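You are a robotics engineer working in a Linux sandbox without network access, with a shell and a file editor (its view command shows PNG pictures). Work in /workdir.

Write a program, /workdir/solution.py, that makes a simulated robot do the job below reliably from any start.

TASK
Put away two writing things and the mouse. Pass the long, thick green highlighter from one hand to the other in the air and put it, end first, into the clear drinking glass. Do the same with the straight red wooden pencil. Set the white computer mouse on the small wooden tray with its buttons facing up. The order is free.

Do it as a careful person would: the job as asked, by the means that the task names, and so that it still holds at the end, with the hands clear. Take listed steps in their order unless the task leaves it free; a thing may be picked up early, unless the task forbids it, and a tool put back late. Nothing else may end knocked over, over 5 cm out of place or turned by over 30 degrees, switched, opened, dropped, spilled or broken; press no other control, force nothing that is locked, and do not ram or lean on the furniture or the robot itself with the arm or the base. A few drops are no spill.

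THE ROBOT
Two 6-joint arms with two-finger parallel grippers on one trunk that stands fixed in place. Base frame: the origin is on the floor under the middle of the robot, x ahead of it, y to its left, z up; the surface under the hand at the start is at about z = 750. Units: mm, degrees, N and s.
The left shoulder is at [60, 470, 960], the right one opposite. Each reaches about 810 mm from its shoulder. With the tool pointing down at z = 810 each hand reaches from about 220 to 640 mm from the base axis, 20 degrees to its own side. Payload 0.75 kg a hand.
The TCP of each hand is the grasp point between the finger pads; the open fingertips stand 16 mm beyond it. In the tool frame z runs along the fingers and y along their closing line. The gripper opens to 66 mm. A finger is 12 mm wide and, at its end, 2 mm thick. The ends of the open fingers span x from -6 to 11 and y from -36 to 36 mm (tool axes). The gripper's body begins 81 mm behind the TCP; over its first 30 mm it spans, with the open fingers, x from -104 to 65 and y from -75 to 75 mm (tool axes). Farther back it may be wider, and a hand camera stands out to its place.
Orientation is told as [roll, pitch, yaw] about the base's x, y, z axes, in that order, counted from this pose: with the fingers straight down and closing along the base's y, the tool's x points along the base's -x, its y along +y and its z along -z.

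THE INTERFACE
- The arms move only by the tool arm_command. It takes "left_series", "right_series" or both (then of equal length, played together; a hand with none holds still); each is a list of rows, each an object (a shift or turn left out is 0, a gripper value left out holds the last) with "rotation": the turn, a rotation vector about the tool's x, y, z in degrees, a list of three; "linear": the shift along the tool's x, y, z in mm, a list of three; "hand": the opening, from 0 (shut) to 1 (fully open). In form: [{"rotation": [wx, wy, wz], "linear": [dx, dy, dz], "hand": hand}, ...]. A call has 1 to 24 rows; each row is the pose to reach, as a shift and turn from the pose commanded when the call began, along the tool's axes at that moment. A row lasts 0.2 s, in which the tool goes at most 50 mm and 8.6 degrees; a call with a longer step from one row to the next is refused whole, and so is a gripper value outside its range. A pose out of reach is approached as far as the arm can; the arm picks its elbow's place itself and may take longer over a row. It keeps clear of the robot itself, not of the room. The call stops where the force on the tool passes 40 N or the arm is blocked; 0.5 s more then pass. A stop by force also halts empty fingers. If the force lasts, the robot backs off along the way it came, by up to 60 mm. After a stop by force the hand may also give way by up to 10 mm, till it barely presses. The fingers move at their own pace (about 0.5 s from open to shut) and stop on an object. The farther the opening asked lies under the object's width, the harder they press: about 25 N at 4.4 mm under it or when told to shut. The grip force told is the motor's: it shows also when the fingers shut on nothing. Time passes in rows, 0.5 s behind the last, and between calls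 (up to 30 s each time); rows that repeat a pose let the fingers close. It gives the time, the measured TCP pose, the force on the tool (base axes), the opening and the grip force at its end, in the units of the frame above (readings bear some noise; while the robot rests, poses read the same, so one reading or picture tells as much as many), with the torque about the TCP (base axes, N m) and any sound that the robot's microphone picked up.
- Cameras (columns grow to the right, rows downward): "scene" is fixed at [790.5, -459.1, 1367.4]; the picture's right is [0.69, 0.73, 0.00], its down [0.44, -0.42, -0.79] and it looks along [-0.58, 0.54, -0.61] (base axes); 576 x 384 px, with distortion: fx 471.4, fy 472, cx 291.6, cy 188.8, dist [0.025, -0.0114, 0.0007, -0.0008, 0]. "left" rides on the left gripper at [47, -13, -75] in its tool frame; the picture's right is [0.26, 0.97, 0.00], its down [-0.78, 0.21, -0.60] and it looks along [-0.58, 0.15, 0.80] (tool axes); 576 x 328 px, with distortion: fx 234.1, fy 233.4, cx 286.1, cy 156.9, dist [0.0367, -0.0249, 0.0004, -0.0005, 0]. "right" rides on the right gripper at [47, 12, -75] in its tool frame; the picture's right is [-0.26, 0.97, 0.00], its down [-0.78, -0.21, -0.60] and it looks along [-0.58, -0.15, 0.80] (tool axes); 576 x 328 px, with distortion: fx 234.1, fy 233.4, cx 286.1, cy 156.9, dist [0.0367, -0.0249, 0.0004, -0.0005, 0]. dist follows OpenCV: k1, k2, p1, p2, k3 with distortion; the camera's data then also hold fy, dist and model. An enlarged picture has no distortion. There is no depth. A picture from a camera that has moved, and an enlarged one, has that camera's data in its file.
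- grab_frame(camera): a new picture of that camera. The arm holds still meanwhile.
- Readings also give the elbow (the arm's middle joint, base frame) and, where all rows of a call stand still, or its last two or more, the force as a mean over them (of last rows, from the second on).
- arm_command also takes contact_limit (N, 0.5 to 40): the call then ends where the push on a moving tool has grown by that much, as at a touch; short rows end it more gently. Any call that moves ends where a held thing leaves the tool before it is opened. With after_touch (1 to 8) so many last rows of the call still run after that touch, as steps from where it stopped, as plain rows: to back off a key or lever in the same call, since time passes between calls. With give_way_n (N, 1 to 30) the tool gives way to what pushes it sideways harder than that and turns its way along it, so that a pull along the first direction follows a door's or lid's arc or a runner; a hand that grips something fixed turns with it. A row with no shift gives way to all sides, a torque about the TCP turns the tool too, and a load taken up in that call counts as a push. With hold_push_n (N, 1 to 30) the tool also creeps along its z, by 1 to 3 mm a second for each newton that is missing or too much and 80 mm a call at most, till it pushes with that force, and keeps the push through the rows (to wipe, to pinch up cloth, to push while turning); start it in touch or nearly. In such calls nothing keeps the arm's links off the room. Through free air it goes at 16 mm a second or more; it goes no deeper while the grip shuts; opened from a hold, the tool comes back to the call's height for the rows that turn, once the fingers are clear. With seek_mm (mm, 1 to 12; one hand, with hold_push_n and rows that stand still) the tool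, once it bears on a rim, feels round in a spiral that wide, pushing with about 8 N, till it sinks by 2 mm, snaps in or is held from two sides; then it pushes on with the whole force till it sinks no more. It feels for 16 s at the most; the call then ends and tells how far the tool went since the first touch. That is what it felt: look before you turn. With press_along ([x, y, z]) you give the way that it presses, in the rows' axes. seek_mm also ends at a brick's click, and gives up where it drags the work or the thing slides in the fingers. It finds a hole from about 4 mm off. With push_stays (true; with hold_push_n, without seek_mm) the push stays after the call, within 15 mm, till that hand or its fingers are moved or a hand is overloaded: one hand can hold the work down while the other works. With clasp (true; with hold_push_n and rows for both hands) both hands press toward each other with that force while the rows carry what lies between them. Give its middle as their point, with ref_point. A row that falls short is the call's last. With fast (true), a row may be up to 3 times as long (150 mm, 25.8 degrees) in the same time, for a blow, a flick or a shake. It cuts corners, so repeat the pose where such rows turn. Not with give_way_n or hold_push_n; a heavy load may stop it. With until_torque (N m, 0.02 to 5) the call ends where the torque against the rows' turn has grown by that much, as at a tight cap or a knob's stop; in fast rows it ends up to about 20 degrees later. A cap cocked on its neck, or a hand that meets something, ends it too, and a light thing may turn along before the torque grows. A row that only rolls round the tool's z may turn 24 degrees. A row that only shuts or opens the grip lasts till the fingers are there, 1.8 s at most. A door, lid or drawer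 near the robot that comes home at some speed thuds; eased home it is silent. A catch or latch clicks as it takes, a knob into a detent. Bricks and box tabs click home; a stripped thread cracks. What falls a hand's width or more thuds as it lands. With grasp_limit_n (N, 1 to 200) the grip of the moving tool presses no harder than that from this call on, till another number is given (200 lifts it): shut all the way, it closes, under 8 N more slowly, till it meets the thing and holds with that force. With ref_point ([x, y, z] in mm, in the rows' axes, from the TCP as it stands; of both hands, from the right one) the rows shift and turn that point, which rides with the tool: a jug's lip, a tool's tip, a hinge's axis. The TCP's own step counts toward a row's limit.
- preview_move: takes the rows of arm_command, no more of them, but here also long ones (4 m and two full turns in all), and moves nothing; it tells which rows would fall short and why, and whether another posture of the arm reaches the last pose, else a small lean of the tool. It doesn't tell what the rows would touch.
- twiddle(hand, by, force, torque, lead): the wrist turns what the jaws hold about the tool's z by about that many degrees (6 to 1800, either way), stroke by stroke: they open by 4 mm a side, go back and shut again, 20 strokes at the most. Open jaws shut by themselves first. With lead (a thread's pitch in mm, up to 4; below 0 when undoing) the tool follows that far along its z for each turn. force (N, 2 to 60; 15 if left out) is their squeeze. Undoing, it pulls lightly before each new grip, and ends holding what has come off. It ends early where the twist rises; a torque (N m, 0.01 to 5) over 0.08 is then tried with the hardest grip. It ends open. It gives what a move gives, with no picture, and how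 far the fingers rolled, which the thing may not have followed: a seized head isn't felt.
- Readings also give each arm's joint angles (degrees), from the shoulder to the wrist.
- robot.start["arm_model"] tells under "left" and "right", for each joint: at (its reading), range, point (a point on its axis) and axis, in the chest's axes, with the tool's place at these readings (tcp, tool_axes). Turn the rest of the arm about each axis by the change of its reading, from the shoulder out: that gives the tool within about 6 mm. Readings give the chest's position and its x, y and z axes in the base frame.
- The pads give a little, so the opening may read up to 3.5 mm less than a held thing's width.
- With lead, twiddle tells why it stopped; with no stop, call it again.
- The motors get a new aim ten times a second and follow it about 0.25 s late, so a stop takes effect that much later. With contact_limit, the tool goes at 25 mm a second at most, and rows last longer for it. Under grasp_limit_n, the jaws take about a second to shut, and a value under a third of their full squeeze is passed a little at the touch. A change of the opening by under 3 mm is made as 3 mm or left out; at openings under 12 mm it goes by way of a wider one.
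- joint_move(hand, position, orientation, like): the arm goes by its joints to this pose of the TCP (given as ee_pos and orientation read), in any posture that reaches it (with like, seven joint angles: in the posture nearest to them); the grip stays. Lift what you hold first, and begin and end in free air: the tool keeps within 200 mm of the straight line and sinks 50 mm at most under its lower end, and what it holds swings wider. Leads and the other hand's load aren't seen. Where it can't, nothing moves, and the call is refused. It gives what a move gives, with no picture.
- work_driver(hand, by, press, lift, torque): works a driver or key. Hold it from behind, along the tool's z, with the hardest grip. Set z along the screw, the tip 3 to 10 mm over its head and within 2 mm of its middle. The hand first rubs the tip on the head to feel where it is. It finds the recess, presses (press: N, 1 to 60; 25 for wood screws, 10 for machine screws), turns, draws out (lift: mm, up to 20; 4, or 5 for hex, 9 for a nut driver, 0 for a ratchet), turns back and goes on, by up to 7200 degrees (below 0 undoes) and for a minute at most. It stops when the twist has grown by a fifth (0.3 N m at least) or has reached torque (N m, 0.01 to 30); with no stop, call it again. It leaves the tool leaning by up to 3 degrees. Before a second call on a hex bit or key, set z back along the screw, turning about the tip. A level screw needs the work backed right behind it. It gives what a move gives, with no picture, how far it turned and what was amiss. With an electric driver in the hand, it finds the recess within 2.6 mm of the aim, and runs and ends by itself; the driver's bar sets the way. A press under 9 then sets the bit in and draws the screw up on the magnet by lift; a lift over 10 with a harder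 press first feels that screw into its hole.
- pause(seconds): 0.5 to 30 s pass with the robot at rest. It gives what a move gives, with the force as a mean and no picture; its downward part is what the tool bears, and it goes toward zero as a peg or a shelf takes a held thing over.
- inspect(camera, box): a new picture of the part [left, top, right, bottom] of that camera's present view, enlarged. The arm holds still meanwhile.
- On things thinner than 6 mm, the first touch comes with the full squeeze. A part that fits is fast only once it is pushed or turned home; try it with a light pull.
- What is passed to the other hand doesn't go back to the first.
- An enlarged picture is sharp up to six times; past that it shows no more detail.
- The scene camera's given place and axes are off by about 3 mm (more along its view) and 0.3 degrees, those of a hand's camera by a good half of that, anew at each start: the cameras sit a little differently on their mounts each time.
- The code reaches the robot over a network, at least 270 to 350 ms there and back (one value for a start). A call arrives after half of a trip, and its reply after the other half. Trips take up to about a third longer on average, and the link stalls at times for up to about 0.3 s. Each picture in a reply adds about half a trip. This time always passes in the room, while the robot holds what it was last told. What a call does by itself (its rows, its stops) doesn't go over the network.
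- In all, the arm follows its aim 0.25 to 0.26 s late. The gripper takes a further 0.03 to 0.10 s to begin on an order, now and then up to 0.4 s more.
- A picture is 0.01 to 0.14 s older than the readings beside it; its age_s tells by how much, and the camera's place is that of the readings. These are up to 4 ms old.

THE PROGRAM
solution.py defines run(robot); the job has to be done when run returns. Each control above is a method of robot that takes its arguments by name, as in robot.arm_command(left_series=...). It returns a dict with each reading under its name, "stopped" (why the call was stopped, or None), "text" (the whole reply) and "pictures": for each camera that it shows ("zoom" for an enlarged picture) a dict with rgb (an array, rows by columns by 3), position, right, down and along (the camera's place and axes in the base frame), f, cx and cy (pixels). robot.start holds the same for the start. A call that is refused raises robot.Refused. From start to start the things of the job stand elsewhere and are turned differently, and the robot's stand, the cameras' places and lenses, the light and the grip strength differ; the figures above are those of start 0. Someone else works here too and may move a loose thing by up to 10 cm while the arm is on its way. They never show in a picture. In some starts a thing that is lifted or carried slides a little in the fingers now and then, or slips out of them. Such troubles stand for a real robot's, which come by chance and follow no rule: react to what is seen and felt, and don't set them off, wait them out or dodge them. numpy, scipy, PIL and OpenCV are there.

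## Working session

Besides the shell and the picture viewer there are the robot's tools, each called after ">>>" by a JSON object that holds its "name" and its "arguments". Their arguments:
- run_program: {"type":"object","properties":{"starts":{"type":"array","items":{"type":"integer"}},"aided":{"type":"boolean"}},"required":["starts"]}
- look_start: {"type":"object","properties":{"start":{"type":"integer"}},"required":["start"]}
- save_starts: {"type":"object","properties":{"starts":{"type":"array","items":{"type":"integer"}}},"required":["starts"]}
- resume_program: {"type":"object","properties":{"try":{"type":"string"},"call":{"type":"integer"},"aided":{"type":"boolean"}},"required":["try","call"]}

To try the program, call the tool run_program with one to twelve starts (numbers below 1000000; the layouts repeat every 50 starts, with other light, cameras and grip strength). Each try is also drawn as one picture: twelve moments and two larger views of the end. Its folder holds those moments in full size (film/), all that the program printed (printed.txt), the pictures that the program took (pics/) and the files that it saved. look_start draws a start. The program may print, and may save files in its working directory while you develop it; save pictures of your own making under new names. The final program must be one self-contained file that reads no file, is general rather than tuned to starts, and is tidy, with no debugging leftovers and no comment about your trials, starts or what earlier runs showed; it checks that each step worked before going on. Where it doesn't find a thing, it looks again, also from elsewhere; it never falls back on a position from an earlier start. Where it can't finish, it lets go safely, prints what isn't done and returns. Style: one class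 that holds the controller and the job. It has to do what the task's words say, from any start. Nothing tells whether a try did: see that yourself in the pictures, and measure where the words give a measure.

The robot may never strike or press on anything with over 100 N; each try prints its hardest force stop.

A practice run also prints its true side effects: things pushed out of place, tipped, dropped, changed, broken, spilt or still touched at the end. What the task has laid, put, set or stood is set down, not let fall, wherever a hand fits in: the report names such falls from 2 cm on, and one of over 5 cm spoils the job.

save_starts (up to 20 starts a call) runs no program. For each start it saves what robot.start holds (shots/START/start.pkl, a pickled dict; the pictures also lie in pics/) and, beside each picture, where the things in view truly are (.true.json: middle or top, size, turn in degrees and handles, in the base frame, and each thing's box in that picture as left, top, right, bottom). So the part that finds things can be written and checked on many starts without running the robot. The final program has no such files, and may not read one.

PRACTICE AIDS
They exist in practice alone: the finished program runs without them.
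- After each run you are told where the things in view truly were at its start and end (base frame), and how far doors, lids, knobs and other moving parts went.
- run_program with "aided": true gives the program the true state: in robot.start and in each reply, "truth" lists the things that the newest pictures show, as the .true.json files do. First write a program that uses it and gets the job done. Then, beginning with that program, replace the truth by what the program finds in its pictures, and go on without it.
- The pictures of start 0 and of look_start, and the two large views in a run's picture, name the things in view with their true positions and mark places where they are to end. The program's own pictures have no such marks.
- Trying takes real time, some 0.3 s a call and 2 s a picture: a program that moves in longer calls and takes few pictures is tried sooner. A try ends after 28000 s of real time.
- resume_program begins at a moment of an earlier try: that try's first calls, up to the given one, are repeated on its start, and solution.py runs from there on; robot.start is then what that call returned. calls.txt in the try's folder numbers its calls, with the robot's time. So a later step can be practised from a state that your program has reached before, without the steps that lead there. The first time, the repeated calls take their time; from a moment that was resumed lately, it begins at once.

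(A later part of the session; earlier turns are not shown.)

View /tmp/m.png

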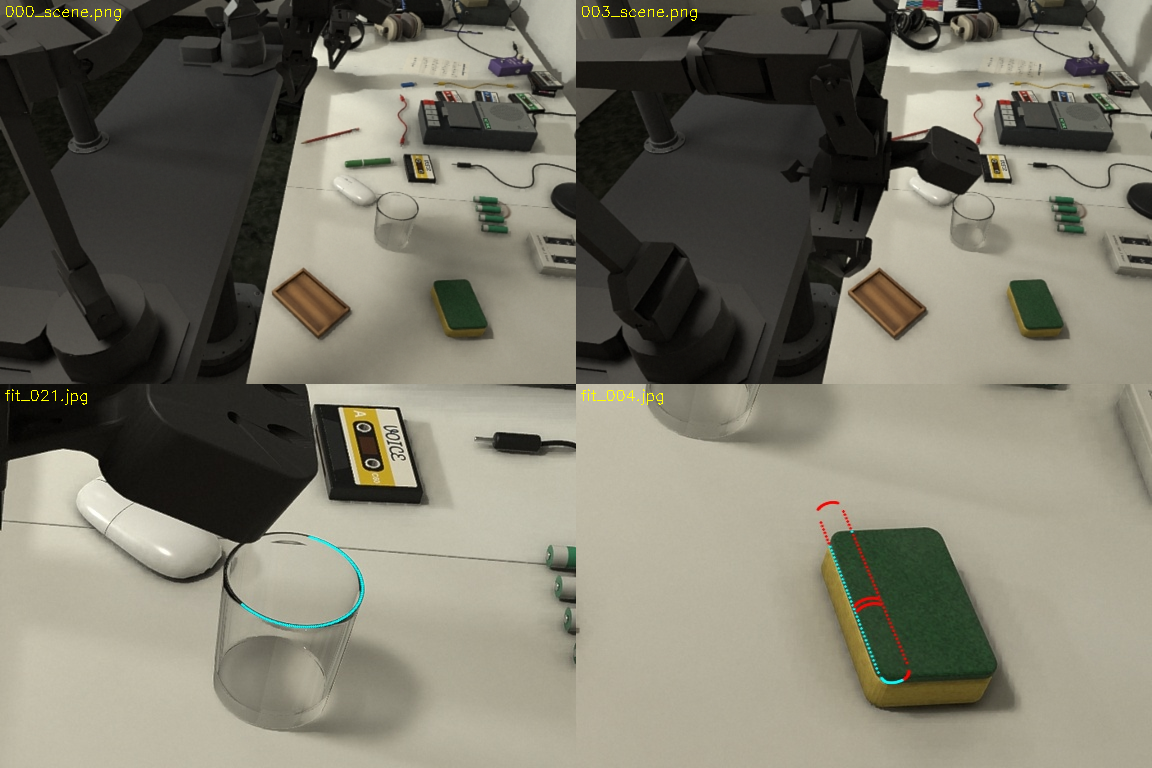

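```bash
cd /workdir; cat src/e_moving.py; cat src/d_body.py
```

```text
    # ------------------------------------------------------------ planning moves

    def posture(self, hand, pose, near=None):
        """The joint readings at which the tool truly has this pose, or None where the arm can't take it well."""
        arm, offsets = self.arms[hand], self.mean[self.slots[hand, "joints"]]
        pose = pose @ inv(nudge(self.mean[self.slots[hand, "play"]]))
        wrist = place(pose, place(inv(arm.home), arm.points[4])) - arm.shoulder
        if not 170 < norm(wrist) < norm(np.diff(arm.points[[1, 2, 4]], axis=0), axis=1).sum():
            return None
        if near is None:
            seed = np.array([arm.zero[0], 30, 80, 0, 70, 0.0])
            seed[0] += arm.axes[0, 2] * (heading(wrist) - heading(arm.points[4] - arm.shoulder))
            twist = self.chain(hand, seed)[0][:3, :3].T @ pose[:3, :3]
            seed[5] = (arm.axes[5] @ arm.home[:3, 2]) * heading([twist[0, 0] + twist[1, 1], twist[1, 0] - twist[0, 1]])
        q = self.invert(hand, pose, seed if near is None else near + offsets)
        if q is None:
            return None
        q = (q - offsets + 180) % 360 - 180
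        within = (q > arm.limits[0] + 4).all() and (q < arm.limits[1] - 4).all()
        return q if within and q[2] > 27 and q[4] > 14 and abs(q[3]) < 130 else None

    @staticmethod
    def strain(q):
        """A cost for a stretched elbow, a straight wrist and joints near their ends."""
        if q is None:
            return np.inf
        excess = [(50 - q[2]) / 15, (44 - q[2]) / 4, (40 - q[4]) / 12,
                  3 * (q[1] - 63), (abs(q[5]) - 130) / 15, (abs(q[3]) - 70) / 25]
        return np.clip(excess, 0, None).sum()

    def obstacles(self, hand, but=(), other_q=None):
        """Points of all that this hand has to keep clear of."""
        things = [self.cloud(name) for name in self.anchors if name not in but and self.holder(name) != hand]
        if other(hand) not in but:
            q = self.arms[other(hand)].q if other_q is None else other_q
            things += [place(pose, body.cloud) for pose, body in self.solids(other(hand), q, self.width(other(hand)))]
        return np.vstack([TRUNK, CLUTTER + (self.edge, 0, 0), *things])

    def clearance(self, hand, q, obstacles, width=None):
        """The gap between the arm with its load and the obstacles, and their height over the table."""
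        parts = self.solids(hand, q, self.width(hand) if width is None else width)
        gap = min(outside(body, place(inv(pose), obstacles)).min() for pose, body in parts)
        points = [place(pose, body.corners) for pose, body in parts]
        if self.load(hand):
            points.append(place(parts[2][0] @ self.in_tool(self.load(hand)), THINGS[self.load(hand)].cloud))
            gap = min(gap, cdist(points[-1], obstacles).min())
        return np.array([gap, np.vstack(points)[:, 2].min() - TABLE])

    def cost(self, hand, pose, obstacles, width=None, least_gap=8):
        """How awkward and how tight a pose is; infinite where it can't be taken."""
        q = self.posture(hand, pose)
        if q is None:
            return np.inf
        gap, height = self.clearance(hand, q, obstacles, width)
        return self.strain(q) + max(0, least_gap + 15 - gap) / 5 if gap > least_gap and height > -4 else np.inf

    def cheapest(self, options, further_cost):
        """Of (cost, option) pairs, the option with the lowest total cost, or None; and that cost."""
        best, lowest = None, np.inf
        options = [(cost + self.variety * self.rng.random(), option) for cost, option in options]
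        for cost, option in sorted(options, key=lambda pair: pair[0]):
            if cost >= lowest:
                break
            total = cost + further_cost(option)
            if total < lowest:
                best, lowest = option, total
        return best, lowest

    def straight(self, hand, start, end, pace):
        """Postures along the tool's straight line, gathering and losing speed gently; None if it can't be kept."""
        first, last = self.chain(hand, start)[0], self.chain(hand, end)[0]
        steps = 1 + int(max(norm(last[:3, 3] - first[:3, 3]) / pace, norm(end - start) / 6))
        path = []
        for share in (1 - np.cos(np.linspace(0, np.pi, steps + 1)[1:])) / 2:
            blend = start + share * (end - start)
            pose = frame(first[:3, 3] + share * (last[:3, 3] - first[:3, 3]), self.chain(hand, blend)[0][:3, :3])
            q = self.invert(hand, pose, blend)
            if q is None or q[4] < min(12, start[4] - 2) or np.abs(q - blend).max() > 45:
                return None
            if (q != q.clip(*self.arms[hand].limits)).any():
                return None
            path.append(q)
        return path

    def low_detours(self, hand, start, end):
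        """Lists of postures that keep a load level and low along a lane of the table, the shortest way first."""
        first, last = (self.chain(hand, q)[0] for q in (start, end))
        ways = []
        for lane, shares, twist in itertools.product(self.edge + np.linspace(31, 260, 10),
                                                     itertools.combinations(np.linspace(0, 1, 6), 2), (0, -75, 75)):
            spots = [(lane, *raised(first + share * (last - first), 10)[1:3, 3]) for share in shares]
            length = norm(np.diff([first[:3, 3], *spots, last[:3, 3]], axis=0), axis=1).sum()
            ways.append((length + abs(twist), shares, spots, twist))
        for _, shares, spots, twist in sorted(ways):
            vias = []
            for share, spot in zip(shares, spots):
                q = start + share * (end - start)
                axes = self.chain(hand, q)[0][:3, :3]
                level = turn(*np.degrees(np.cross(axes @ first[2, :3], (0, 0, 1))))
                vias.append(self.invert(hand, frame(spot, turn(0, 0, twist) @ level @ axes), q))
            if all(via is not None and via[2] > 27 for via in vias):
                yield vias

    def detours(self, hand, start, end):
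        """Lists of postures to pass on the way: none, then round by the side, then over the top, ever wider."""
        yield []
        if self.load(hand) == "mouse":
            yield from self.low_detours(hand, start, end)
        for angle in (6, 12, 20, 30):
            start_up, middle_up, end_up = (q + [0, -angle, 0, 0, min(angle, 118 - q[4]), 0]
                                           for q in (start, (start + end) / 2, end))
            yield from ([middle_up], [end_up], [start_up], [start_up, end_up])
        for wide in range(0, 120, 2):
            shifts = map(frame, self.rng.uniform((-wide, -wide, 40), (wide, wide, 160), (2, 3)))
            vias = [self.invert(hand, shift @ self.chain(hand, q)[0], q) for shift, q in zip(shifts, (start, end))]
            yield [via for via in vias if via is not None]

    # ------------------------------------------------------------ moving

    def lag(self, hand, q, drive):
        """How far each joint's aim has to lead it against friction; drive is -1 to 1, the way it is to go."""
        tool, screws, _ = self.chain(hand, q)
        lever = np.degrees(screws[2, 1] + np.cross(screws[3:, 1], place(tool, (0, 0, -120)))[2])
        ahead = np.array([0.2, -0.15, 0.2, 0.3, 0.37, 0.27])
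        back = np.array([-0.23, 0.0054 * lever, -1.05, -0.22, -0.37, -0.33])
        return (ahead + back) / 2 + drive * (ahead - back) / 2

    def went_through(self, hand, reply):
        """Takes in the reply to a move. After a stop, the poses last commanded are only roughly known."""
        self.note(reply)
        if not reply["stopped"] and "out of reach" not in reply["text"]:
            return True
        for each in HANDS if reply["stopped"] else [hand]:
            arm = self.arms[each]
            arm.command, arm.aim, arm.sure = self.read_pose(reply, each), arm.q, False
        return False

    def send(self, hand, aims):
        """Commands the tool through these poses."""
        arm = self.arms[hand]
        poses = [arm.command]
        for aim in aims:
            start, step = poses[-1], between(poses[-1], aim)
            pieces = 1 + int(max(norm(step[:3]) / 45, norm(step[3:]) / 6.8))
            poses += [start @ nudge(step * (k + 1) / pieces) for k in range(pieces)]
        for first in range(1, len(poses), 20):
            steps = [between(arm.command, pose) for pose in poses[first:first + 20]]
            reply = self.robot.arm_command(**{hand + "_series": [
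                {"linear": step[:3].tolist(), "rotation": step[3:].tolist()} for step in steps]})
            arm.command = poses[first:first + 20][-1]
            arrived = self.went_through(hand, reply) and norm(reply[hand + "_ee_pos"] - arm.command[:3, 3]) < 60
            arm.sure &= arrived
            self.check_grips()
            if not arrived:
                raise RuntimeError(f"the {hand} arm fell short of its aim: {reply['stopped'] or 'out of reach'}")

    def steer(self, hand, path, leads):
        """Moves the joints along a path with their aims ahead by these leads. Their slack is first taken up gently."""
        arm = self.arms[hand]
        slack = arm.q + leads[0] - arm.aim
        aims = [arm.aim + share * slack for share in (0.55, 0.82, 0.95) if np.abs(slack).max() > 0.5]
        aims += list(np.add(path, leads))
        arm.aim = aims[-1]
        self.send(hand, [self.chain(hand, q)[0] for q in aims + aims[-1:]])

    def follow(self, hand, path):
        """Moves the joints along a path, making up for their friction."""
        arm, leads = self.arms[hand], []
        for index, q in enumerate(path):
            change = path[min(index + 1, len(path) - 1)] - (path[index - 1] if index else arm.q)
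            arm.drive = np.where(np.abs(change) > 0.1, np.sign(change), arm.drive)
            leads.append(self.lag(hand, q, arm.drive))
        self.steer(hand, path, leads)

    def settle(self, hand, pose, tolerance):
        """Corrects what friction has left over. A joint that turns back stays short at first, so as not to hunt."""
        arm, trim = self.arms[hand], np.zeros(6)
        for _ in range(6):
            goal, miss = self.posture(hand, pose, arm.q), between(self.pose(hand), pose)
            if goal is None or (norm(miss[:3]) < tolerance and norm(miss[3:]) < 0.8 * tolerance):
                return
            error = goal - arm.q
            drive = np.where(np.abs(error) > [0.05, 0.07, 0.08, 0.12, 0.12, 0.25], np.sign(error), 0)
            short = drive * [0.03, 0.2, 0.3, 0.05, 0.18, 0.05]
            trim = np.where(drive == arm.drive, trim + error.clip(-0.6, 0.6), -short) * np.abs(drive)
            arm.drive = drive
            self.steer(hand, [goal], [self.lag(hand, goal, drive) + trim])

    def relax(self, hand):
        """Lets the arm rest where it is, so that it no longer presses on what it touches."""
        self.arms[hand].drive = np.zeros(6)
        self.follow(hand, [self.arms[hand].q])

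    def slide(self, hand, pose, tolerance=None, pace=8):
        """A short, slow, straight move near things."""
        arm = self.arms[hand]
        goal = self.posture(hand, pose, arm.q)
        path = None if goal is None or np.abs(goal - arm.q).max() > 60 else self.straight(hand, arm.q, goal, pace)
        if path is None:
            raise RuntimeError(f"the {hand} hand can't get there in a straight line")
        self.follow(hand, path)
        if tolerance:
            self.settle(hand, pose, tolerance)

    def jump(self, hand, q):
        """A move by the joints in free air, after which the commanded pose is known."""
        arm = self.arms[hand]
        aim = q + self.lag(hand, q, 0)
        pose = self.chain(hand, aim)[0]
        angles = Rotation.from_matrix(pose[:3, :3] @ DOWN).as_euler("xyz", degrees=True)
        reply = self.robot.joint_move(hand=hand, position=pose[:3, 3].tolist(), orientation=angles.tolist(),
                                      like=np.insert(q, 2, 0).tolist())
        arm.command, arm.aim, arm.sure, arm.drive = pose, aim, True, np.zeros(6)
        self.went_through(hand, reply)

    def travel(self, hand, pose, but=()):
        """Goes to a pose by a way that keeps clear of the things, the table and the other arm."""
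        arm, goal = self.arms[hand], self.posture(hand, pose)
        if goal is None:
            raise RuntimeError(f"the {hand} hand can't reach the place")
        if not arm.sure:
            self.jump(hand, arm.q)
        obstacles = self.obstacles(hand, but)
        ends = [(self.chain(hand, q)[0][:3, 3], self.clearance(hand, q, obstacles)) for q in (arm.q, goal)]

        def clear(q):
            """Only near an end of the way that is tight itself may the way be tight."""
            spot = self.chain(hand, q)[0][:3, 3]
            needed = np.min([(20, 60), *(room + (norm(spot - end) / 15, 0) for end, room in ends)], 0) - 3
            return (self.clearance(hand, q, obstacles) > needed).all()

        for vias in self.detours(hand, arm.q, goal):
            stops = [arm.q, *vias, goal]
            legs = [self.straight(hand, a, b, 18 if self.load(hand) else 26) for a, b in zip(stops, stops[1:])]
            if all(legs) and all(map(clear, sum(legs, []))):
                return self.follow(hand, sum(legs, []))
        raise RuntimeError(f"the {hand} hand has no clear way")

    def grip(self, hand, width):
        """Opens or shuts the fingers, once more if a stop has halted them."""
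        rows = [{"hand": float(np.clip(width / FULL_OPENING, 0, 1))}] * 3
        if not any(self.went_through(hand, self.robot.arm_command(**{hand + "_series": rows})) for _ in range(2)):
            raise RuntimeError(f"the {hand} fingers were stopped")

    def open_wide(self, hand):
        if self.width(hand) < FULL_OPENING - 1.5:
            self.grip(hand, FULL_OPENING)

    def check_grips(self):
        """Raises if a thing has slipped out. It is then first looked for on the table under its last place."""
        for hand in HANDS:
            name = self.load(hand)
            if name and self.width(hand) < 0.35 * THINGS[name].girth:
                self.lay(name, *self.resting(name, self.pose(name)))
                raise RuntimeError(f"the {name} has left the {hand} hand")

    def parking(self, hand):
        return frame(self.arms[hand].shoulder + [240, 0, 120], DOWN)

    def park(self, hand):
        if norm(self.spot(hand) - self.parking(hand)[:3, 3]) > 40:
            self.travel(hand, self.parking(hand))

    def make_room(self, hand, spot):
        """Takes a hand out of the way of a place. With a load it stays over the table, and as low as it is."""
        if not self.load(hand):
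            return self.park(hand)
        pose, obstacles = self.pose(hand), self.obstacles(hand)
        places = [np.array([self.inland + x, y, pose[2, 3]]) for x in (-50, 10) for y in range(-300, 301, 50)]
        options = [(max(0, 220 - norm((each - spot)[:2])) / 20 + norm(each - pose[:3, 3]) / 300,
                    frame(each, pose[:3, :3])) for each in places]
< truncated lines 272-293 >
... []
        for key, spread in [("scene", SCENE_ERROR), *((name, LYING) for name in THINGS),
                            *(((hand, part), spread) for hand in HANDS for part, spread in ARM_ERRORS.items())]:
            self.slots[key] = slice(len(spreads), len(spreads) + 6)
            spreads += spread
        self.mean, self.cov = np.zeros(len(spreads)), np.diag(np.square(spreads))
        self.anchors = {}  # the things whose place is known
        self.takers = {}   # the hand that each pen has been passed to
        self.done = set()
        self.losses = dict.fromkeys(THINGS, 0)  # how often each thing was searched for in vain
        self.variety = 0   # a random cost on each option, so that a plan that keeps failing gives way to another
        self.overview = develop(robot.start["pictures"]["scene"])
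        self.edge = front_edge(self.overview)
        self.inland = self.edge + INLAND
        self.note(robot.start)

    # ------------------------------------------------------------ the robot's body

    def model_arm(self, hand):
        start = self.robot.start
        model = start["arm_model"][hand]
        chest = frame(start["chest position"], np.transpose(start["chest axes"]))
        points = place(chest, model["point"])[JOINTS]
        axes = np.array(model["axis"])[JOINTS] @ chest[:3, :3].T
        axes /= norm(axes, axis=1, keepdims=True)
        links = []
        for near, far, width in ((1, 2, 55), (2, 4, 40)):
            along = points[far] - points[near]
            across = np.cross(axes[1], along) / norm(along)
            box = block((0, 1), (-width, width), (-width, width)) @ np.array([along, across, axes[1]])
            links.append(solid(points[near] + box))
        lens = develop(start["pictures"][hand]).pose
        return Record(
            points=points, axes=axes, links=links, shoulder=points[1],
            zero=np.array(model["at"])[JOINTS], limits=np.array(model["range"])[JOINTS].T,
            home=chest @ frame(model["tcp"], Rotation.from_matrix(np.transpose(model["tool_axes"])).as_matrix()),
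            mount=inv(self.read_pose(start, hand)) @ lens, q=None,
            command=self.read_pose(start, hand), aim=np.array(start[hand + "_joint angles"])[JOINTS],
            sure=False, drive=np.zeros(6))

    @staticmethod
    def read_pose(reply, hand):
        axes = Rotation.from_euler("xyz", reply[hand + "_orientation"], degrees=True).as_matrix()
        return frame(reply[hand + "_ee_pos"], axes @ DOWN)

    def chain(self, hand, q):
        """The tool's pose, each joint's screw (velocity at the origin, spin; per degree) and each link's motion."""
        arm, motion = self.arms[hand], np.eye(4)
        motions = []
        for point, axis, angle in zip(arm.points, arm.axes, q - arm.zero):
            spin = turn(*axis * angle)
            motion = motion @ frame(point - spin @ point, spin)
            motions.append(motion)
        motions = np.array(motions)
        axes = np.einsum("kij,kj->ki", motions[:, :3, :3], arm.axes)
        points = np.einsum("kij,kj->ki", motions[:, :3, :3], arm.points) + motions[:, :3, 3]
        return motion @ arm.home, np.radians(np.c_[np.cross(points, axes), axes].T), motions

    def invert(self, hand, pose, q):
        """The joint angles near q that give the pose, or None."""
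        q = np.array(q, float)
        weight = np.array([1, 1, 1, 200, 200, 200])
        for _ in range(25):
            now, screws, _ = self.chain(hand, q)
            error = np.r_[pose[:3, 3] - now[:3, 3], Rotation.from_matrix(pose[:3, :3] @ now[:3, :3].T).as_rotvec()]
            error *= weight
            if norm(error) < 0.03:
                return q
            slope = np.vstack([screws[:3] + np.cross(screws[3:].T, now[:3, 3]).T, screws[3:]]) * weight[:, None]
            step = np.linalg.solve(slope.T @ slope + 0.003 * np.eye(6), slope.T @ error)
            q += step / max(1, np.abs(step).max() / 30)
            q[2] = max(q[2], self.arms[hand].limits[0, 2])
        return None

    def note(self, reply):
        """Takes in the readings of a reply."""
        self.reading = reply
        for hand in HANDS:
            self.note_pose(hand, self.read_pose(reply, hand), np.array(reply[hand + "_joint angles"])[JOINTS])
        return reply

    def note_pose(self, hand, pose, rough):
        """Sharpens the joint angles by the pose. What is known of the arm's play fades as it moves."""
        arm = self.arms[hand]
        q = self.invert(hand, pose, rough)
        q = rough if q is None or np.abs(q - rough).max() > 3 else q
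        if arm.q is not None:
            self.fade((hand, "play"), np.exp(-norm(q - arm.q) / 30), ARM_ERRORS["play"])
        arm.q = q

    def width(self, hand):
        return self.reading[hand + "_grip_width"]

    def solids(self, hand, q, width):
        """The fingers and the other convex parts of an arm, each with its pose."""
        tool, _, motions = self.chain(hand, q + self.mean[self.slots[hand, "joints"]])
        tool = tool @ nudge(self.mean[self.slots[hand, "play"]])
        return ([(tool @ frame((0, side * width / 2, 0)), body) for side, body in FINGERS.items()]
                + [(tool, body) for body in PALM] + list(zip(motions[1:3], self.arms[hand].links)))

    # ------------------------------------------------------------ the belief

    def remember(self):
        return self.mean.copy(), self.cov.copy(), self.anchors.copy()

    def restore(self, belief):
        self.mean, self.cov, self.anchors = (part.copy() for part in belief)

    def fade(self, key, share, spread):
        """Keeps a share of what is known about one part of the state; the rest returns to the given spread."""
        slot = self.slots[key]
        self.mean[slot] *= share
        self.cov[slot] *= share
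        self.cov[:, slot] *= share
        self.cov[slot, slot] += (1 - share ** 2) * np.diag(np.square(spread))

    def loosen(self, name, spread):
        self.cov[self.slots[name], self.slots[name]] += np.diag(np.square(spread))

    def lay(self, name, pose, spread=LYING):
        """From now on the thing is believed to rest at about this pose."""
        self.anchors[name] = Record(hand=None, pivot=pose, rest=np.eye(4))
        self.fade(name, 0, spread)

    def resting(self, name, pose):
        """The pose and the spread for a thing that has come down about here: on the table, or partly on another."""
        pose = lying(name, pose)
        plan = place(pose, THINGS[name].cloud)[:, :2]
        for each in self.anchors if name in HOMES else ():
            under = self.cloud(each)
            if each != name and under[:, 2].max() < TABLE + 35 and cdist(plan, under[:, :2]).min() < 7:
                return raised(pose, 8), np.multiply(PROPPED, [1, 1, 1, 0.01 if name in PENS else 1, 1, 1])
        return pose, LYING

    def attach(self, name, in_tool, spread, hand):
        """From now on the thing is believed to ride with the hand; it may turn about the pads."""
        self.anchors[name] = Record(hand=hand, pivot=frame(PAD), rest=frame(-PAD) @ in_tool)
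        self.fade(name, 0, spread)

    def bend(self, pose, slopes, key, state):
        """Applies one part of the state to a frame, and notes how the frame moves with it."""
        slot, bent = self.slots[key], pose @ nudge(state[self.slots[key]])
        spins = np.radians(pose[:3, :3])
        slopes[:, slot] = np.block([[pose[:3, :3], np.cross(bent[:3, 3], spins.T).T], [np.zeros((3, 3)), spins]])
        return bent, slopes

    def locate(self, name, state):
        """The true pose of a hand or a thing, and its screw for each entry of the state."""
        slopes = np.zeros((6, len(self.mean)))
        if name in HANDS:
            slot = self.slots[name, "joints"]
            tool, slopes[:, slot], _ = self.chain(name, self.arms[name].q + state[slot])
            return self.bend(tool, slopes, (name, "play"), state)
        anchor = self.anchors[name]
        parent, slopes = self.locate(anchor.hand, state) if anchor.hand else (np.eye(4), slopes)
        pose, slopes = self.bend(parent @ anchor.pivot, slopes, name, state)
        return pose @ anchor.rest, slopes

    def locate_camera(self, view, state):
        if view.camera == "scene":
            return self.bend(view.pose, np.zeros((6, len(self.mean))), "scene", state)
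        tool, slopes = self.locate(view.camera, state)
        return self.bend(tool @ self.arms[view.camera].mount, slopes, (view.camera, "lens"), state)

    def pose(self, name):
        return self.locate(name, self.mean)[0]

    def spot(self, name):
        return self.pose(name)[:3, 3]

    def cloud(self, name):
        return place(self.pose(name), THINGS[name].cloud)

    def holder(self, name):
        return self.anchors[name].hand if name in self.anchors else None

    def load(self, hand):
        return next((name for name in self.anchors if self.holder(name) == hand), None)

    def free_hands(self):
        return [hand for hand in HANDS if not self.load(hand)]

    def in_tool(self, name):
        return inv(self.pose(self.holder(name))) @ self.pose(name)

    def hidden(self, camera, eye, name, points, screens=OPAQUE):
        """Which of the thing's points, in the base frame, the robot or one of these things hides from a camera."""
        bodies = []
        for hand in HANDS:
            parts = self.solids(hand, self.arms[hand].q, self.width(hand))
            bodies += parts[:2] if hand == camera else parts
        bodies += [(self.pose(each), OPAQUE[each]) for each in screens if each != name and each in self.anchors]
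        covered = np.zeros(len(points), bool)
        for pose, body in bodies:
            own_eye, own_points = place(inv(pose), eye), place(inv(pose), points)
            covered |= screened(body, own_eye, own_points, 1 + 0.006 * norm(own_eye - body.corners.mean(0)))
        return covered

    def edges_in_view(self, view, names, state):
        """The visible edges of the named things or hands, and how they shift in the picture with the state."""
        camera, camera_slopes = self.locate_camera(view, state)
        found = []
        for index, name in enumerate(names):
            pose, slopes = self.locate(name, state)
            edges = finger_edges(self.width(name)) if name in HANDS else THINGS[name].edges
            for edge in edges:
                points, normals = trace(view, inv(camera) @ pose, edge)
                points = place(pose, points)
                if len(points) and name not in HANDS:
                    shows = ~self.hidden(view.camera, camera[:3, 3], name, points)
                    points, normals = points[shows], normals[shows]
                if len(points) < 3:
                    continue
                seen = place(inv(camera), points)
                sideways = normals * view.focal / seen[:, 2:]
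                pull = np.c_[sideways, -(sideways * seen[:, :2]).sum(1) / seen[:, 2]] @ camera[:3, :3].T
                scale = view.focal[0] / seen[:, 2].mean()
                swell = np.zeros((len(points), len(names)))
                swell[:, index] = (0.4 + 0.2 * scale) * (edge.kind != "line")
                found.append(Record(
                    name=name, edge=edge, where=pixels(view, seen), normals=normals, scale=scale, swell=swell,
                    slopes=np.c_[pull, np.cross(points, pull)] @ (slopes - camera_slopes)))
        return found

    def match(self, view, names):
        """Fits the belief to a picture without adopting the result. Tells how well each thing is borne out."""
        root, size = np.linalg.cholesky(self.cov), len(self.mean)
        state, reach = np.zeros(size + len(names)), None  # whitened; the tail swells each thing's outline
        for stage in range(5):
            edges = self.edges_in_view(view, names, self.mean + root @ state[:size])
            if not edges:
                return Record(support={}, score=0, surprise=0, edges=[])
            slopes = np.vstack([np.c_[e.slopes @ root, e.swell] for e in edges])
            least = 3 + max(e.scale for e in edges)
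            reach = int(np.clip(2.5 * norm(slopes, axis=1).max() if stage == 0 else reach / 2.5, least, 70))
            blur = np.clip(reach / 14, 0.8, 3)
            evidence = np.vstack([
                edge_evidence(view, e.edge, e.where + (e.swell @ state[size:])[:, None] * e.normals,
                              e.normals, reach, blur, e.scale) for e in edges])
            counts = np.concatenate([[len(e.where)] * len(e.where) for e in edges])
            noise = np.concatenate([[0.5 + 0.25 * e.scale] * len(e.where) for e in edges])
            step = np.zeros_like(state)
            if stage < 3:
                step = best_shift(slopes, 4 / np.sqrt(counts), evidence, state, reach, self.rng)
            offsets = np.linspace(-reach, reach, evidence.shape[1])
            for _ in range(4):
                window = np.exp(-0.5 * ((offsets - (slopes @ step)[:, None]) / (blur + noise[:, None])) ** 2)
                votes = (evidence / (1 - evidence)) ** 3 * window
                measured = votes @ offsets / (votes.sum(1) + 1e-9)
                quality = (evidence * window).max(1) * np.exp(-0.1 * ((measured - slopes @ step) / noise) ** 2)
                weights = quality ** 2 / noise ** 2 / np.maximum(1, counts / 12)
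                precision = np.eye(len(state)) + slopes.T @ (slopes * weights[:, None])
                step = np.linalg.solve(precision, slopes.T @ (weights * measured) - state)
            state = state + step
        for edge, good in zip(edges, np.split(quality, np.cumsum([len(e.where) for e in edges]))):
            edge.quality = good
        support = {}
        for name in {e.name for e in edges}:
            own = [e.quality for e in edges if e.name == name]
            if sum(map(len, own)) >= 15:
                support[name] = np.average([np.mean(q > 0.3) for q in own], weights=[len(q) ** 0.5 for q in own])
        cov = root @ inv(precision)[:size, :size] @ root.T
        return Record(mean=self.mean + root @ state[:size], cov=(cov + cov.T) / 2, support=support, edges=edges,
                      surprise=state[:size] @ state[:size], score=quality @ (4 / np.sqrt(counts)) - 0.5 * state @ state)

    def absorb(self, view, names, searches=1):
        """Refines the belief by those of the named things that the picture bears out, and returns them."""
        names = list(names)
        while names:
            fit = max((self.match(view, names) for _ in range(searches)), key=lambda fit: fit.score)
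            names = [name for name in names if name in fit.support]
            weakest = min(names, key=fit.support.get, default=None)
            if names and fit.support[weakest] >= GOOD_SUPPORT and fit.surprise < MOST_SURPRISE:
                self.mean, self.cov = fit.mean, fit.cov
                return names
            names = [name for name in names if name != weakest]
        return []
```

```bash
cd /workdir; cat src/g_job.py
```

```text
    def agreement(self, name, views):
        """Fits a thing to each picture in turn. Adds up by how much they bear it out or fall short of that."""
        total = 0
        for view in views:
            fit = self.match(view, [name])
            margin = fit.support.get(name, GOOD_SUPPORT) - GOOD_SUPPORT
            if margin > 0:
                self.mean, self.cov = fit.mean, fit.cov
            total += margin
        return total

    def check_swing(self, name, views):
        """Raises if the pictures agree on a held thing at another angle or the other way round, and notes that."""
        if all(self.match(view, [name]).support.get(name, 1) >= GOOD_SUPPORT for view in views):
            return
        hand, in_tool, before = self.holder(name), self.in_tool(name), self.remember()
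        best, highest = None, max(0.1, self.agreement(name, views) + 0.25)
        swung = [frame(PAD, turn(0, angle, 0)) @ frame(-PAD) @ in_tool for angle in range(-90, 91, 15)]
        for guess in (*swung, in_tool @ frame(axes=turn(0, 0, 180))):
            self.restore(before)
            self.attach(name, guess, 2.5 * SLID, hand)
            agreement = self.agreement(name, views)
            if agreement > highest:
                best, highest = self.remember(), agreement
        self.restore(best or before)
        if best:
            raise RuntimeError(f"the {name} lies otherwise in the fingers than was thought")

    def verify(self, names, cameras):
        """Measures the named things anew, allowing for a nudge or a slide. Raises if one of them isn't seen."""
        missing = list(names)
        for leeway in (1, 3):
            for name in missing:
                self.loosen(name, leeway * np.array(SLID if self.holder(name) else NUDGED))
            views = [self.view_of(camera, names[0]) for camera in cameras]
            if self.holder(names[0]):
                self.check_swing(names[0], views)
            seen = [name for view in views for name in self.absorb(view, self.anchors)]
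            missing = [name for name in missing if name not in seen]
            if not missing:
                return
            self.note(self.robot.pause(seconds=0.5))
            self.check_grips()
        raise RuntimeError(f"the {missing[0]} is not where it was expected")

    # ------------------------------------------------------------ picking up and setting down

    @staticmethod
    def grasps(name):
        """Tool poses in the frame of a lying thing, each with a cost for its tilt and its place."""
        thing = THINGS[name]
        rolls = (0, -5, 5, -11, 11) if name in PENS else (0,)
        corners = block((-6, 6), (-thing.opening / 2 - 2, thing.opening / 2 + 2), [0])
        for (rank, (back, up)), flip, pitch, roll in itertools.product(
                enumerate(thing.grips), (0, 180), (0, -10, 10, -21, 21, -32, 32), rolls):
            axes = turn(0, 0, flip) @ turn(roll, 0, 0) @ turn(0, pitch, 0) @ DOWN
            x = back if flip and name in PENS else -back
            tips = np.array([x, 0, 0]) + axes[:, 2] * ((corners @ axes[2]).max() + up - thing.lift) / axes[2, 2]
            yield 3 * rank + abs(pitch) / 16 + abs(roll) / 4, frame(tips - axes @ (PAD[0], 0, FINGERTIP), axes)

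    def on_tray(self, name):
        return "tray" in self.anchors and (np.abs(between(self.pose("tray"), self.pose(name))[:2]) < TRAY_HALF).all()

    def plan_grasp(self, name, hands, onward_cost):
        """The best hand and grasp for a lying thing, counting what is to be done with it afterwards."""
        touchable = [name, "tray"] if self.on_tray(name) else [name]
        obstacles = {hand: self.obstacles(hand, [*touchable, other(hand)]) for hand in hands}

        def cost(option):
            hand, grasp = option
            total = sum(self.cost(hand, raised(self.pose(name) @ grasp, height), obstacles[hand],
                                  THINGS[name].opening, least_gap=3) for height in (0, HOVER)) / 2
            return total + onward_cost(hand, inv(grasp)) if total < np.inf else total

        best, _ = self.cheapest([(tilt, (hand, grasp)) for hand in hands for tilt, grasp in self.grasps(name)], cost)
        if best is None:
            raise RuntimeError(f"the {name} can't be grasped where it lies")
        return best

    def take(self, name, hand):
        """Shuts the fingers on the thing, which lines it up between them, and checks that they hold it."""
        self.relax(hand)
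        self.grip(hand, 0)
        if not -5.5 < self.width(hand) - THINGS[name].girth < 3 or self.reading[hand + "_grip_force"] < 8:
            raise RuntimeError(f"the {hand} hand missed the {name}")
        in_tool = inv(self.pose(hand)) @ self.pose(name)
        along, across = in_tool[:3, 0] * (1, 0, 1), np.array([0, np.copysign(1, in_tool[1, 1]), 0])
        along /= norm(along)
        lined_up = frame(in_tool[:3, 3] * (1, 0, 1), np.c_[along, across, np.cross(along, across)])
        self.attach(name, lined_up, GRIPPED, hand)

    def pick(self, name, hand, grasp):
        self.park(other(hand))
        hover = raised(self.pose(name) @ grasp, HOVER)
        if self.cost(hand, hover, self.obstacles(hand), FULL_OPENING, least_gap=12) < np.inf:
            self.open_wide(hand)
        else:
            self.grip(hand, THINGS[name].opening)
        self.travel(hand, hover)
        self.verify([name], [hand])
        self.grip(hand, THINGS[name].opening)
        for height, tolerance in ((22, 1.5), (5, 1.2)):
            self.slide(hand, raised(self.pose(name) @ grasp, height), tolerance)
            self.verify([name], [hand])
        self.slide(hand, raised(self.pose(name) @ grasp, -TOUCH))
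        self.take(name, hand)
        self.withdraw(hand, CARRY)
        self.verify([name], [hand])
        self.found_in_scene("glass")  # it is tall enough to stand in the way, and may have been moved meanwhile

    def release(self, name, spread):
        """Opens the fingers a little; the thing stays about where it is."""
        hand, pose = self.holder(name), self.pose(name)
        self.lay(name, pose, spread)
        self.grip(hand, THINGS[name].loose)

    @staticmethod
    def landing(in_tool, rest):
        """The tool's pose that sets a thing down at this pose, or as near it as the fingertips allow."""
        tool = rest @ inv(in_tool)
        return raised(tool, max(0, TABLE - place(tool, FINGER)[:, 2].min()))

    def rest_cost(self, hand, in_tool, rest, obstacles, least_gap=8):
        landing = self.landing(in_tool, rest)
        return sum(self.cost(hand, raised(landing, up), obstacles, least_gap=least_gap) for up in (0, CARRY)) / 2

    def set_aside(self, name):
        """Sets a held thing down on a free part of the table that both hands reach."""
        hand, in_tool, thing = self.holder(name), self.in_tool(name), THINGS[name]
        self.park(other(hand))
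        obstacles = self.obstacles(hand)
        leans = [(0, 0), (0, 180), (12, 180), (24, 180)] if name in PENS else [(0, 0)]
        end = self.far_end(name) if name in PENS else np.eye(4)
        options = []
        for x, y, yaw, (pitch, roll) in itertools.product(
                self.inland + np.array([-75, -40, -5, 30]), range(-300, 301, 30), range(0, 360, 30), leans):
            rest = frame(axes=turn(0, 0, yaw) @ turn(0, pitch, 0) @ turn(roll, 0, 0)) @ inv(end)
            rest[:3, 3] = x, y, TABLE + thing.lift + rest[2, 3]
            far = max(norm(rest[:2, 3] - arm.shoulder[:2]) for arm in self.arms.values())
            options.append((max(0, far - 560) / 15 + pitch / 4 + norm(rest[:3, 3] - self.spot(name)) / 200, rest))
        rest, _ = self.cheapest(options, lambda rest: self.rest_cost(hand, in_tool, rest, obstacles))
        if rest is None:
            raise RuntimeError(f"there is no free place for the {name}")
        self.travel(hand, raised(self.landing(in_tool, rest), CARRY))
        self.slide(hand, raised(self.landing(in_tool, rest), -1), pace=5)
        self.relax(hand)
        self.release(name, LYING)
        self.withdraw(hand, 70)
        self.lay(name, lying(name, rest))

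    # ------------------------------------------------------------ the mouse

    def seats(self):
        return [self.pose("tray") @ frame((0, 0, TRAY_SEAT), turn(0, 0, flip)) for flip in (0, 180)]

    def seat_costs(self, hand, in_tool):
        obstacles = self.obstacles(hand, ["mouse", "tray", other(hand)])
        return [self.rest_cost(hand, in_tool, seat, obstacles, least_gap=3) for seat in self.seats()]

    def mouse_cost(self, hand, in_tool):
        return min(*self.seat_costs(hand, in_tool), RELAY_COST)

    def put_mouse(self):
        """Sets the mouse on the tray; or on the table between the hands, where the same hand can't reach both."""
        self.find("tray")
        if not self.holder("mouse"):
            self.find("mouse")
            self.pick("mouse", *self.plan_grasp("mouse", HANDS, self.mouse_cost))
        hand = self.holder("mouse")
        costs = self.seat_costs(hand, self.in_tool("mouse"))
        if min(costs) == np.inf:
            return self.set_aside("mouse")
        aim = lambda height: raised(self.landing(self.in_tool("mouse"), self.seats()[np.argmin(costs)]), height)
        self.travel(hand, aim(CARRY - TRAY_SEAT))
        self.verify(["mouse", "tray"], [hand, "scene"])
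        self.slide(hand, aim(10), 1.5)
        self.verify(["mouse", "tray"], [hand, "scene"])
        self.slide(hand, aim(0), pace=4)
        self.release("mouse", SEATED)
        self.withdraw(hand, 70)
        self.check_home("mouse", hand)

    # ------------------------------------------------------------ the pens

    def far_end(self, name, in_tool=None):
        """A frame at the end of a held pen that is far from the fingers, in the pen's own; x leads out of the pen."""
        in_tool = self.in_tool(name) if in_tool is None else in_tool
        out = np.sign(in_tool[:3, 0] @ (in_tool[:3, 3] - PAD)) * np.array([1, 0, 0])
        up = np.cross(out, in_tool[1, :3])
        up /= norm(up)
        return frame(out * THINGS[name].length / 2, np.c_[out, np.cross(up, out), up])

    def plan_meeting(self, name):
        """Where the giving hand holds the pen out, and the taking hand's pose in the pen's frame."""
        giver, end, in_tool = self.holder(name), self.far_end(name), self.in_tool(name)
        taker, side = other(giver), np.sign(self.arms[giver].shoulder[1])
        around = self.obstacles(giver, [taker])
        below = np.vstack([self.cloud(each)[:, :2] for each in self.anchors if each not in PENS])
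        options = []
        for x, y, height, yaw, roll, twist in itertools.product(
                (-90, -50, -10, 30, 75), (-90, -40, 10, 60, 110), (125, 165, 210),
                (-90, -70, -110, -50, -130), (-45, -20, 0, 20, 45), (-90, 90)):
            axes = turn(0, 0, yaw * side) @ turn(roll, 0, 0)
            pen = frame((self.inland + x, y * side, TABLE + height), axes) @ inv(end)
            clasp = end @ frame((-THINGS[name].stub, 0, 0), turn(twist, 0, 0) @ turn(0, -135, 0)) @ frame(-PAD)
            if (pen @ clasp)[2, 2] < 0.1:
                free = cdist(place(pen, THINGS[name].cloud[::9])[:, :2], below).min()
                risk = abs(x + 10) / 60 + abs(y + 40) / 100 + height / 60 + max(0, 45 - free) / 15
                options.append((risk, (pen, clasp)))

        def cost(option):
            pen, clasp = option
            q = self.posture(giver, pen @ inv(in_tool))
            if q is None or self.posture(taker, pen @ clasp) is None:
                return np.inf
            obstacles = self.obstacles(taker, [name], q)
            return (self.cost(giver, pen @ inv(in_tool), around, least_gap=15)
                    + max(self.cost(taker, pen @ clasp @ frame((0, 0, -back)), obstacles, FULL_OPENING, least_gap=10)
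                          for back in (0, BACK_OFF)))

        return self.cheapest(options, cost)[0]

    def hand_over(self, name):
        giver = self.holder(name)
        taker = other(giver)
        self.park(taker)
        plan = self.plan_meeting(name)
        if plan is None:
            self.set_aside(name)
            raise RuntimeError(f"the {name} can't be passed the way it is held")
        meeting, clasp = plan
        aim = lambda back: self.pose(name) @ clasp @ frame((0, 0, -back))
        self.open_wide(taker)
        self.travel(giver, meeting @ inv(self.in_tool(name)))
        self.verify([name], [giver, "scene"])
        self.travel(taker, aim(BACK_OFF))
        for back in (22, 0, 0):
            self.verify([name], [taker, giver])
            self.slide(taker, aim(back), 1.5)
        self.take(name, taker)
        self.takers[name] = taker
        self.grip(giver, 45)
        self.slide(giver, self.pose(giver) @ frame((0, 0, -BACK_OFF)))
        self.verify([name], [giver, taker])
        self.park(giver)

    def ways_in(self, name):
        """Frames for a pen's lower end, from the foot of the glass, with costs for little room and little lean."""
        radius, glass = THINGS[name].girth / 2, self.spot("glass")
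        others = [self.cloud(pen) - glass for pen in PENS if pen in self.done and pen in self.anchors]
        for azimuth, aside, half in itertools.product(range(0, 360, 30), (0, -14, 14, -19, 19), (14, 7)):
            lean = np.degrees(np.arctan2(2 * half, GLASS_TOP - GLASS_FLOOR))
            way = frame(axes=turn(0, 0, azimuth)) @ frame((-half, aside, GLASS_FLOOR + 2), turn(0, 90 + lean, 0))
            shaft = place(way, block(np.linspace(-THINGS[name].length, 0, 40), [0], [0]))
            walls = min(FLOOR_BORE + 3, TOP_BORE - 2) - np.hypot(half, aside)
            gap = min([walls] + [cdist(shaft, cloud).min() for cloud in others]) - radius
            if gap > 0:
                for spin in range(0, 360, 30):
                    yield max(0, 11 - gap) / 2 + (20 - lean) / 8, way @ frame(axes=turn(spin, 0, 0))

    def plan_insertion(self, name, hand, in_tool):
        """The best frame for the pen's lower end, from the foot of the glass, or None; and its cost."""
        obstacles = self.obstacles(hand, [name, other(hand)])
        glass, from_end = frame(self.spot("glass")), inv(in_tool @ self.far_end(name, in_tool))

        def cost(way):
            over, inside = (glass @ way @ frame((-back, 0, 0)) @ from_end for back in (OVER_RIM, 0))
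            if self.posture(hand, inside @ frame((0, 0, -BACK_OFF))) is None:
                return np.inf
            return sum(self.cost(hand, pose, obstacles, THINGS[name].loose, least_gap=2) for pose in (over, inside)) / 2

        return self.cheapest(self.ways_in(name), cost)

    def insert(self, name):
        hand, end = self.holder(name), self.far_end(name)
        way, _ = self.plan_insertion(name, hand, self.in_tool(name))
        if way is None:
            self.set_aside(name)
            raise RuntimeError(f"the {name} can't be put into the glass the way it is held")
        aim = lambda back: frame(self.spot("glass")) @ way @ frame((-back, 0, 0)) @ inv(self.in_tool(name) @ end)
        self.park(other(hand))
        self.travel(hand, aim(OVER_RIM))
        points = [place(aim(back) @ self.in_tool(name), THINGS[name].cloud) for back in (0, OVER_RIM)]
        points.append(place(self.pose("glass"), GLASS_RIM))
        self.watch(other(hand), self.spot("glass") + (0, 0, 65), name, np.vstack(points))
        for back, tolerance in ((OVER_RIM - 20, 2.5), (12, 2.5), (0, None)):
            self.verify([name, "glass"], [other(hand), "scene", hand])
            self.slide(hand, aim(back), tolerance)
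        self.release(name, LEANING)
        self.slide(hand, self.pose(hand) @ frame((0, 0, -BACK_OFF)))
        self.check_home(name, other(hand))

    def pen_cost(self, name, hand, in_tool):
        """How hard it will be to get a pen into the glass after this hand has picked it up like this."""
        end = in_tool @ self.far_end(name, in_tool)
        if name not in self.takers:
            stretch = norm(self.arms[other(hand)].shoulder - self.spot("glass")) - 650
            leans_over_end = end[2, 0] < -0.25
            return max(0, stretch) / 8 + RELAY_COST * leans_over_end
        if norm(end[:3, 3] - PAD) < GLASS_TOP + 5:
            return RELAY_COST
        return min(self.plan_insertion(name, hand, in_tool)[1], RELAY_COST)

    def put_pen(self, name):
        """Picks a pen up, passes it to the other hand unless that has had it already, and puts it into the glass."""
        self.find("glass")
        if not self.holder(name):
            self.find(name)
            hands = [self.takers[name]] if name in self.takers else HANDS
            self.pick(name, *self.plan_grasp(name, hands, partial(self.pen_cost, name)))
        if name not in self.takers:
            self.hand_over(name)
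        self.insert(name)

    # ------------------------------------------------------------ checking and recovering

    def home_poses(self, name):
        """The poses in which a thing may rest where it is to end."""
        if name == "mouse":
            return self.seats()
        radius = THINGS[name].girth / 2
        lean = np.degrees(np.arctan2(FLOOR_BORE + TOP_BORE - 2 * radius - 4, GLASS_TOP - GLASS_FLOOR))
        foot = frame((radius + 2 - FLOOR_BORE, 0, GLASS_FLOOR + radius / 2), turn(0, lean - 90, 0))
        middle = foot @ frame((THINGS[name].length / 2, 0, 0))
        return [frame(self.spot("glass"), turn(0, 0, azimuth)) @ middle @ frame(axes=turn(0, 0, flip))
                for azimuth in range(0, 360, 30) for flip in (0, 180)]

    def is_home(self, name):
        pose = inv(self.pose(HOMES[name])) @ self.pose(name)
        if name == "mouse":
            return norm(pose[:2, 3]) < 7.5 and abs(pose[0, 0]) > 0.985 and pose[2, 2] > 0.98
        rise = np.sign(pose[2, 0]) * pose[:3, 0] * THINGS[name].length / 2
        low, high = pose[:3, 3] - rise, pose[:3, 3] + rise
        if not low[2] < 35 < GLASS_TOP < high[2]:
            return False
        mouth = low + (high - low) * (GLASS_TOP - low[2]) / (high[2] - low[2])
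        return max(norm(low[:2]), norm(mouth[:2])) < TOP_BORE + 4

    def seen_home(self, name, view):
        self.anchors.pop(name, None)
        self.loosen(HOMES[name], NUDGED)
        self.absorb(view, self.anchors)
        spread = SEATED if name == "mouse" else LEANING
        return self.adopt(view, name, self.home_poses(name), spread, least_sight=0.4) and self.is_home(name)

    def check_home(self, name, camera):
        """Counts a thing as done only if a picture shows it resting in its place. Looks from several sides."""
        home = HOMES[name]
        self.done.discard(name)

        def views():
            yield self.view_of(camera, home)
            for each in HANDS:
                self.park(each)
            yield self.view_of("scene", home)
            for hand in sorted(self.free_hands(), key=lambda hand: norm(self.arms[hand].shoulder - self.spot(home))):
                self.open_wide(hand)
                for aside in (0, 35, -35):
                    yield self.survey(hand, self.spot(home) + (0, 0, 40), aside, 60)
                self.park(hand)

        if home not in self.anchors or not any(self.seen_home(name, view) for view in views()):
            self.anchors.pop(name, None)
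            raise RuntimeError(f"the {name} is not seen at the {home}")
        self.done.add(name)

    def back_away(self, hand):
        """Takes a hand without a load away from the things; it first lets go of whatever it has shut on."""
        if self.reading[hand + "_grip_force"] > 3:
            self.grip(hand, self.width(hand) + 12)
        if norm(self.spot(hand) - self.parking(hand)[:3, 3]) > 40:
            if not self.attempt(self.slide, hand, self.pose(hand) @ frame((0, 0, -BACK_OFF))):
                self.withdraw(hand, BACK_OFF)

    def recover(self, name):
        """Clears the free hands away. A thing that was lost near its place may have come to rest in it."""
        free = self.free_hands()
        for step, hand in itertools.product((self.back_away, self.park), free):
            self.attempt(step, hand)
        if {name, HOMES[name]} <= set(self.anchors) and len(free) == 2 and (name == "mouse" or name in self.takers):
            if norm((self.spot(name) - self.spot(HOMES[name]))[:2]) < (90 if name in PENS else 40):
                self.attempt(self.check_home, name, "scene")

    def attempt(self, step, *arguments):
        """Runs a step, and tells whether it went through."""
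        try:
            step(*arguments)
            return True
        except (RuntimeError, self.robot.Refused) as trouble:
            print(trouble)
            return False

    def put_away(self, name):
        """Tries till the thing is in its place. If it won't go there, it is set down on the table."""
        for tried in range(ATTEMPTS):
            if name in self.done:
                return
            self.variety = 4 * (tried > 1)
            if not (self.attempt(self.put_mouse) if name == "mouse" else self.attempt(self.put_pen, name)):
                self.recover(name)
        for _ in range(ATTEMPTS):
            if self.holder(name) and not self.attempt(self.set_aside, name):
                self.recover(name)

    def work(self):
        """Puts the things away, looks them over, and makes up for what is amiss."""
        self.attempt(self.prepare)
        for _ in range(2):
            for name in HOMES:
                if not any(map(self.load, HANDS)):
                    self.put_away(name)
            for hand in HANDS:
                if not self.attempt(self.park, hand) and not self.load(hand):
                    self.attempt(self.back_away, hand)
            for name in sorted(self.done):
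                self.attempt(self.check_home, name, "scene")
            if len(self.done) == len(HOMES):
                return print("All three things are put away.")
        print("Not done: " + ", ".join(name for name in HOMES if name not in self.done))


def run(robot):
    DeskTidier(robot).work()
```

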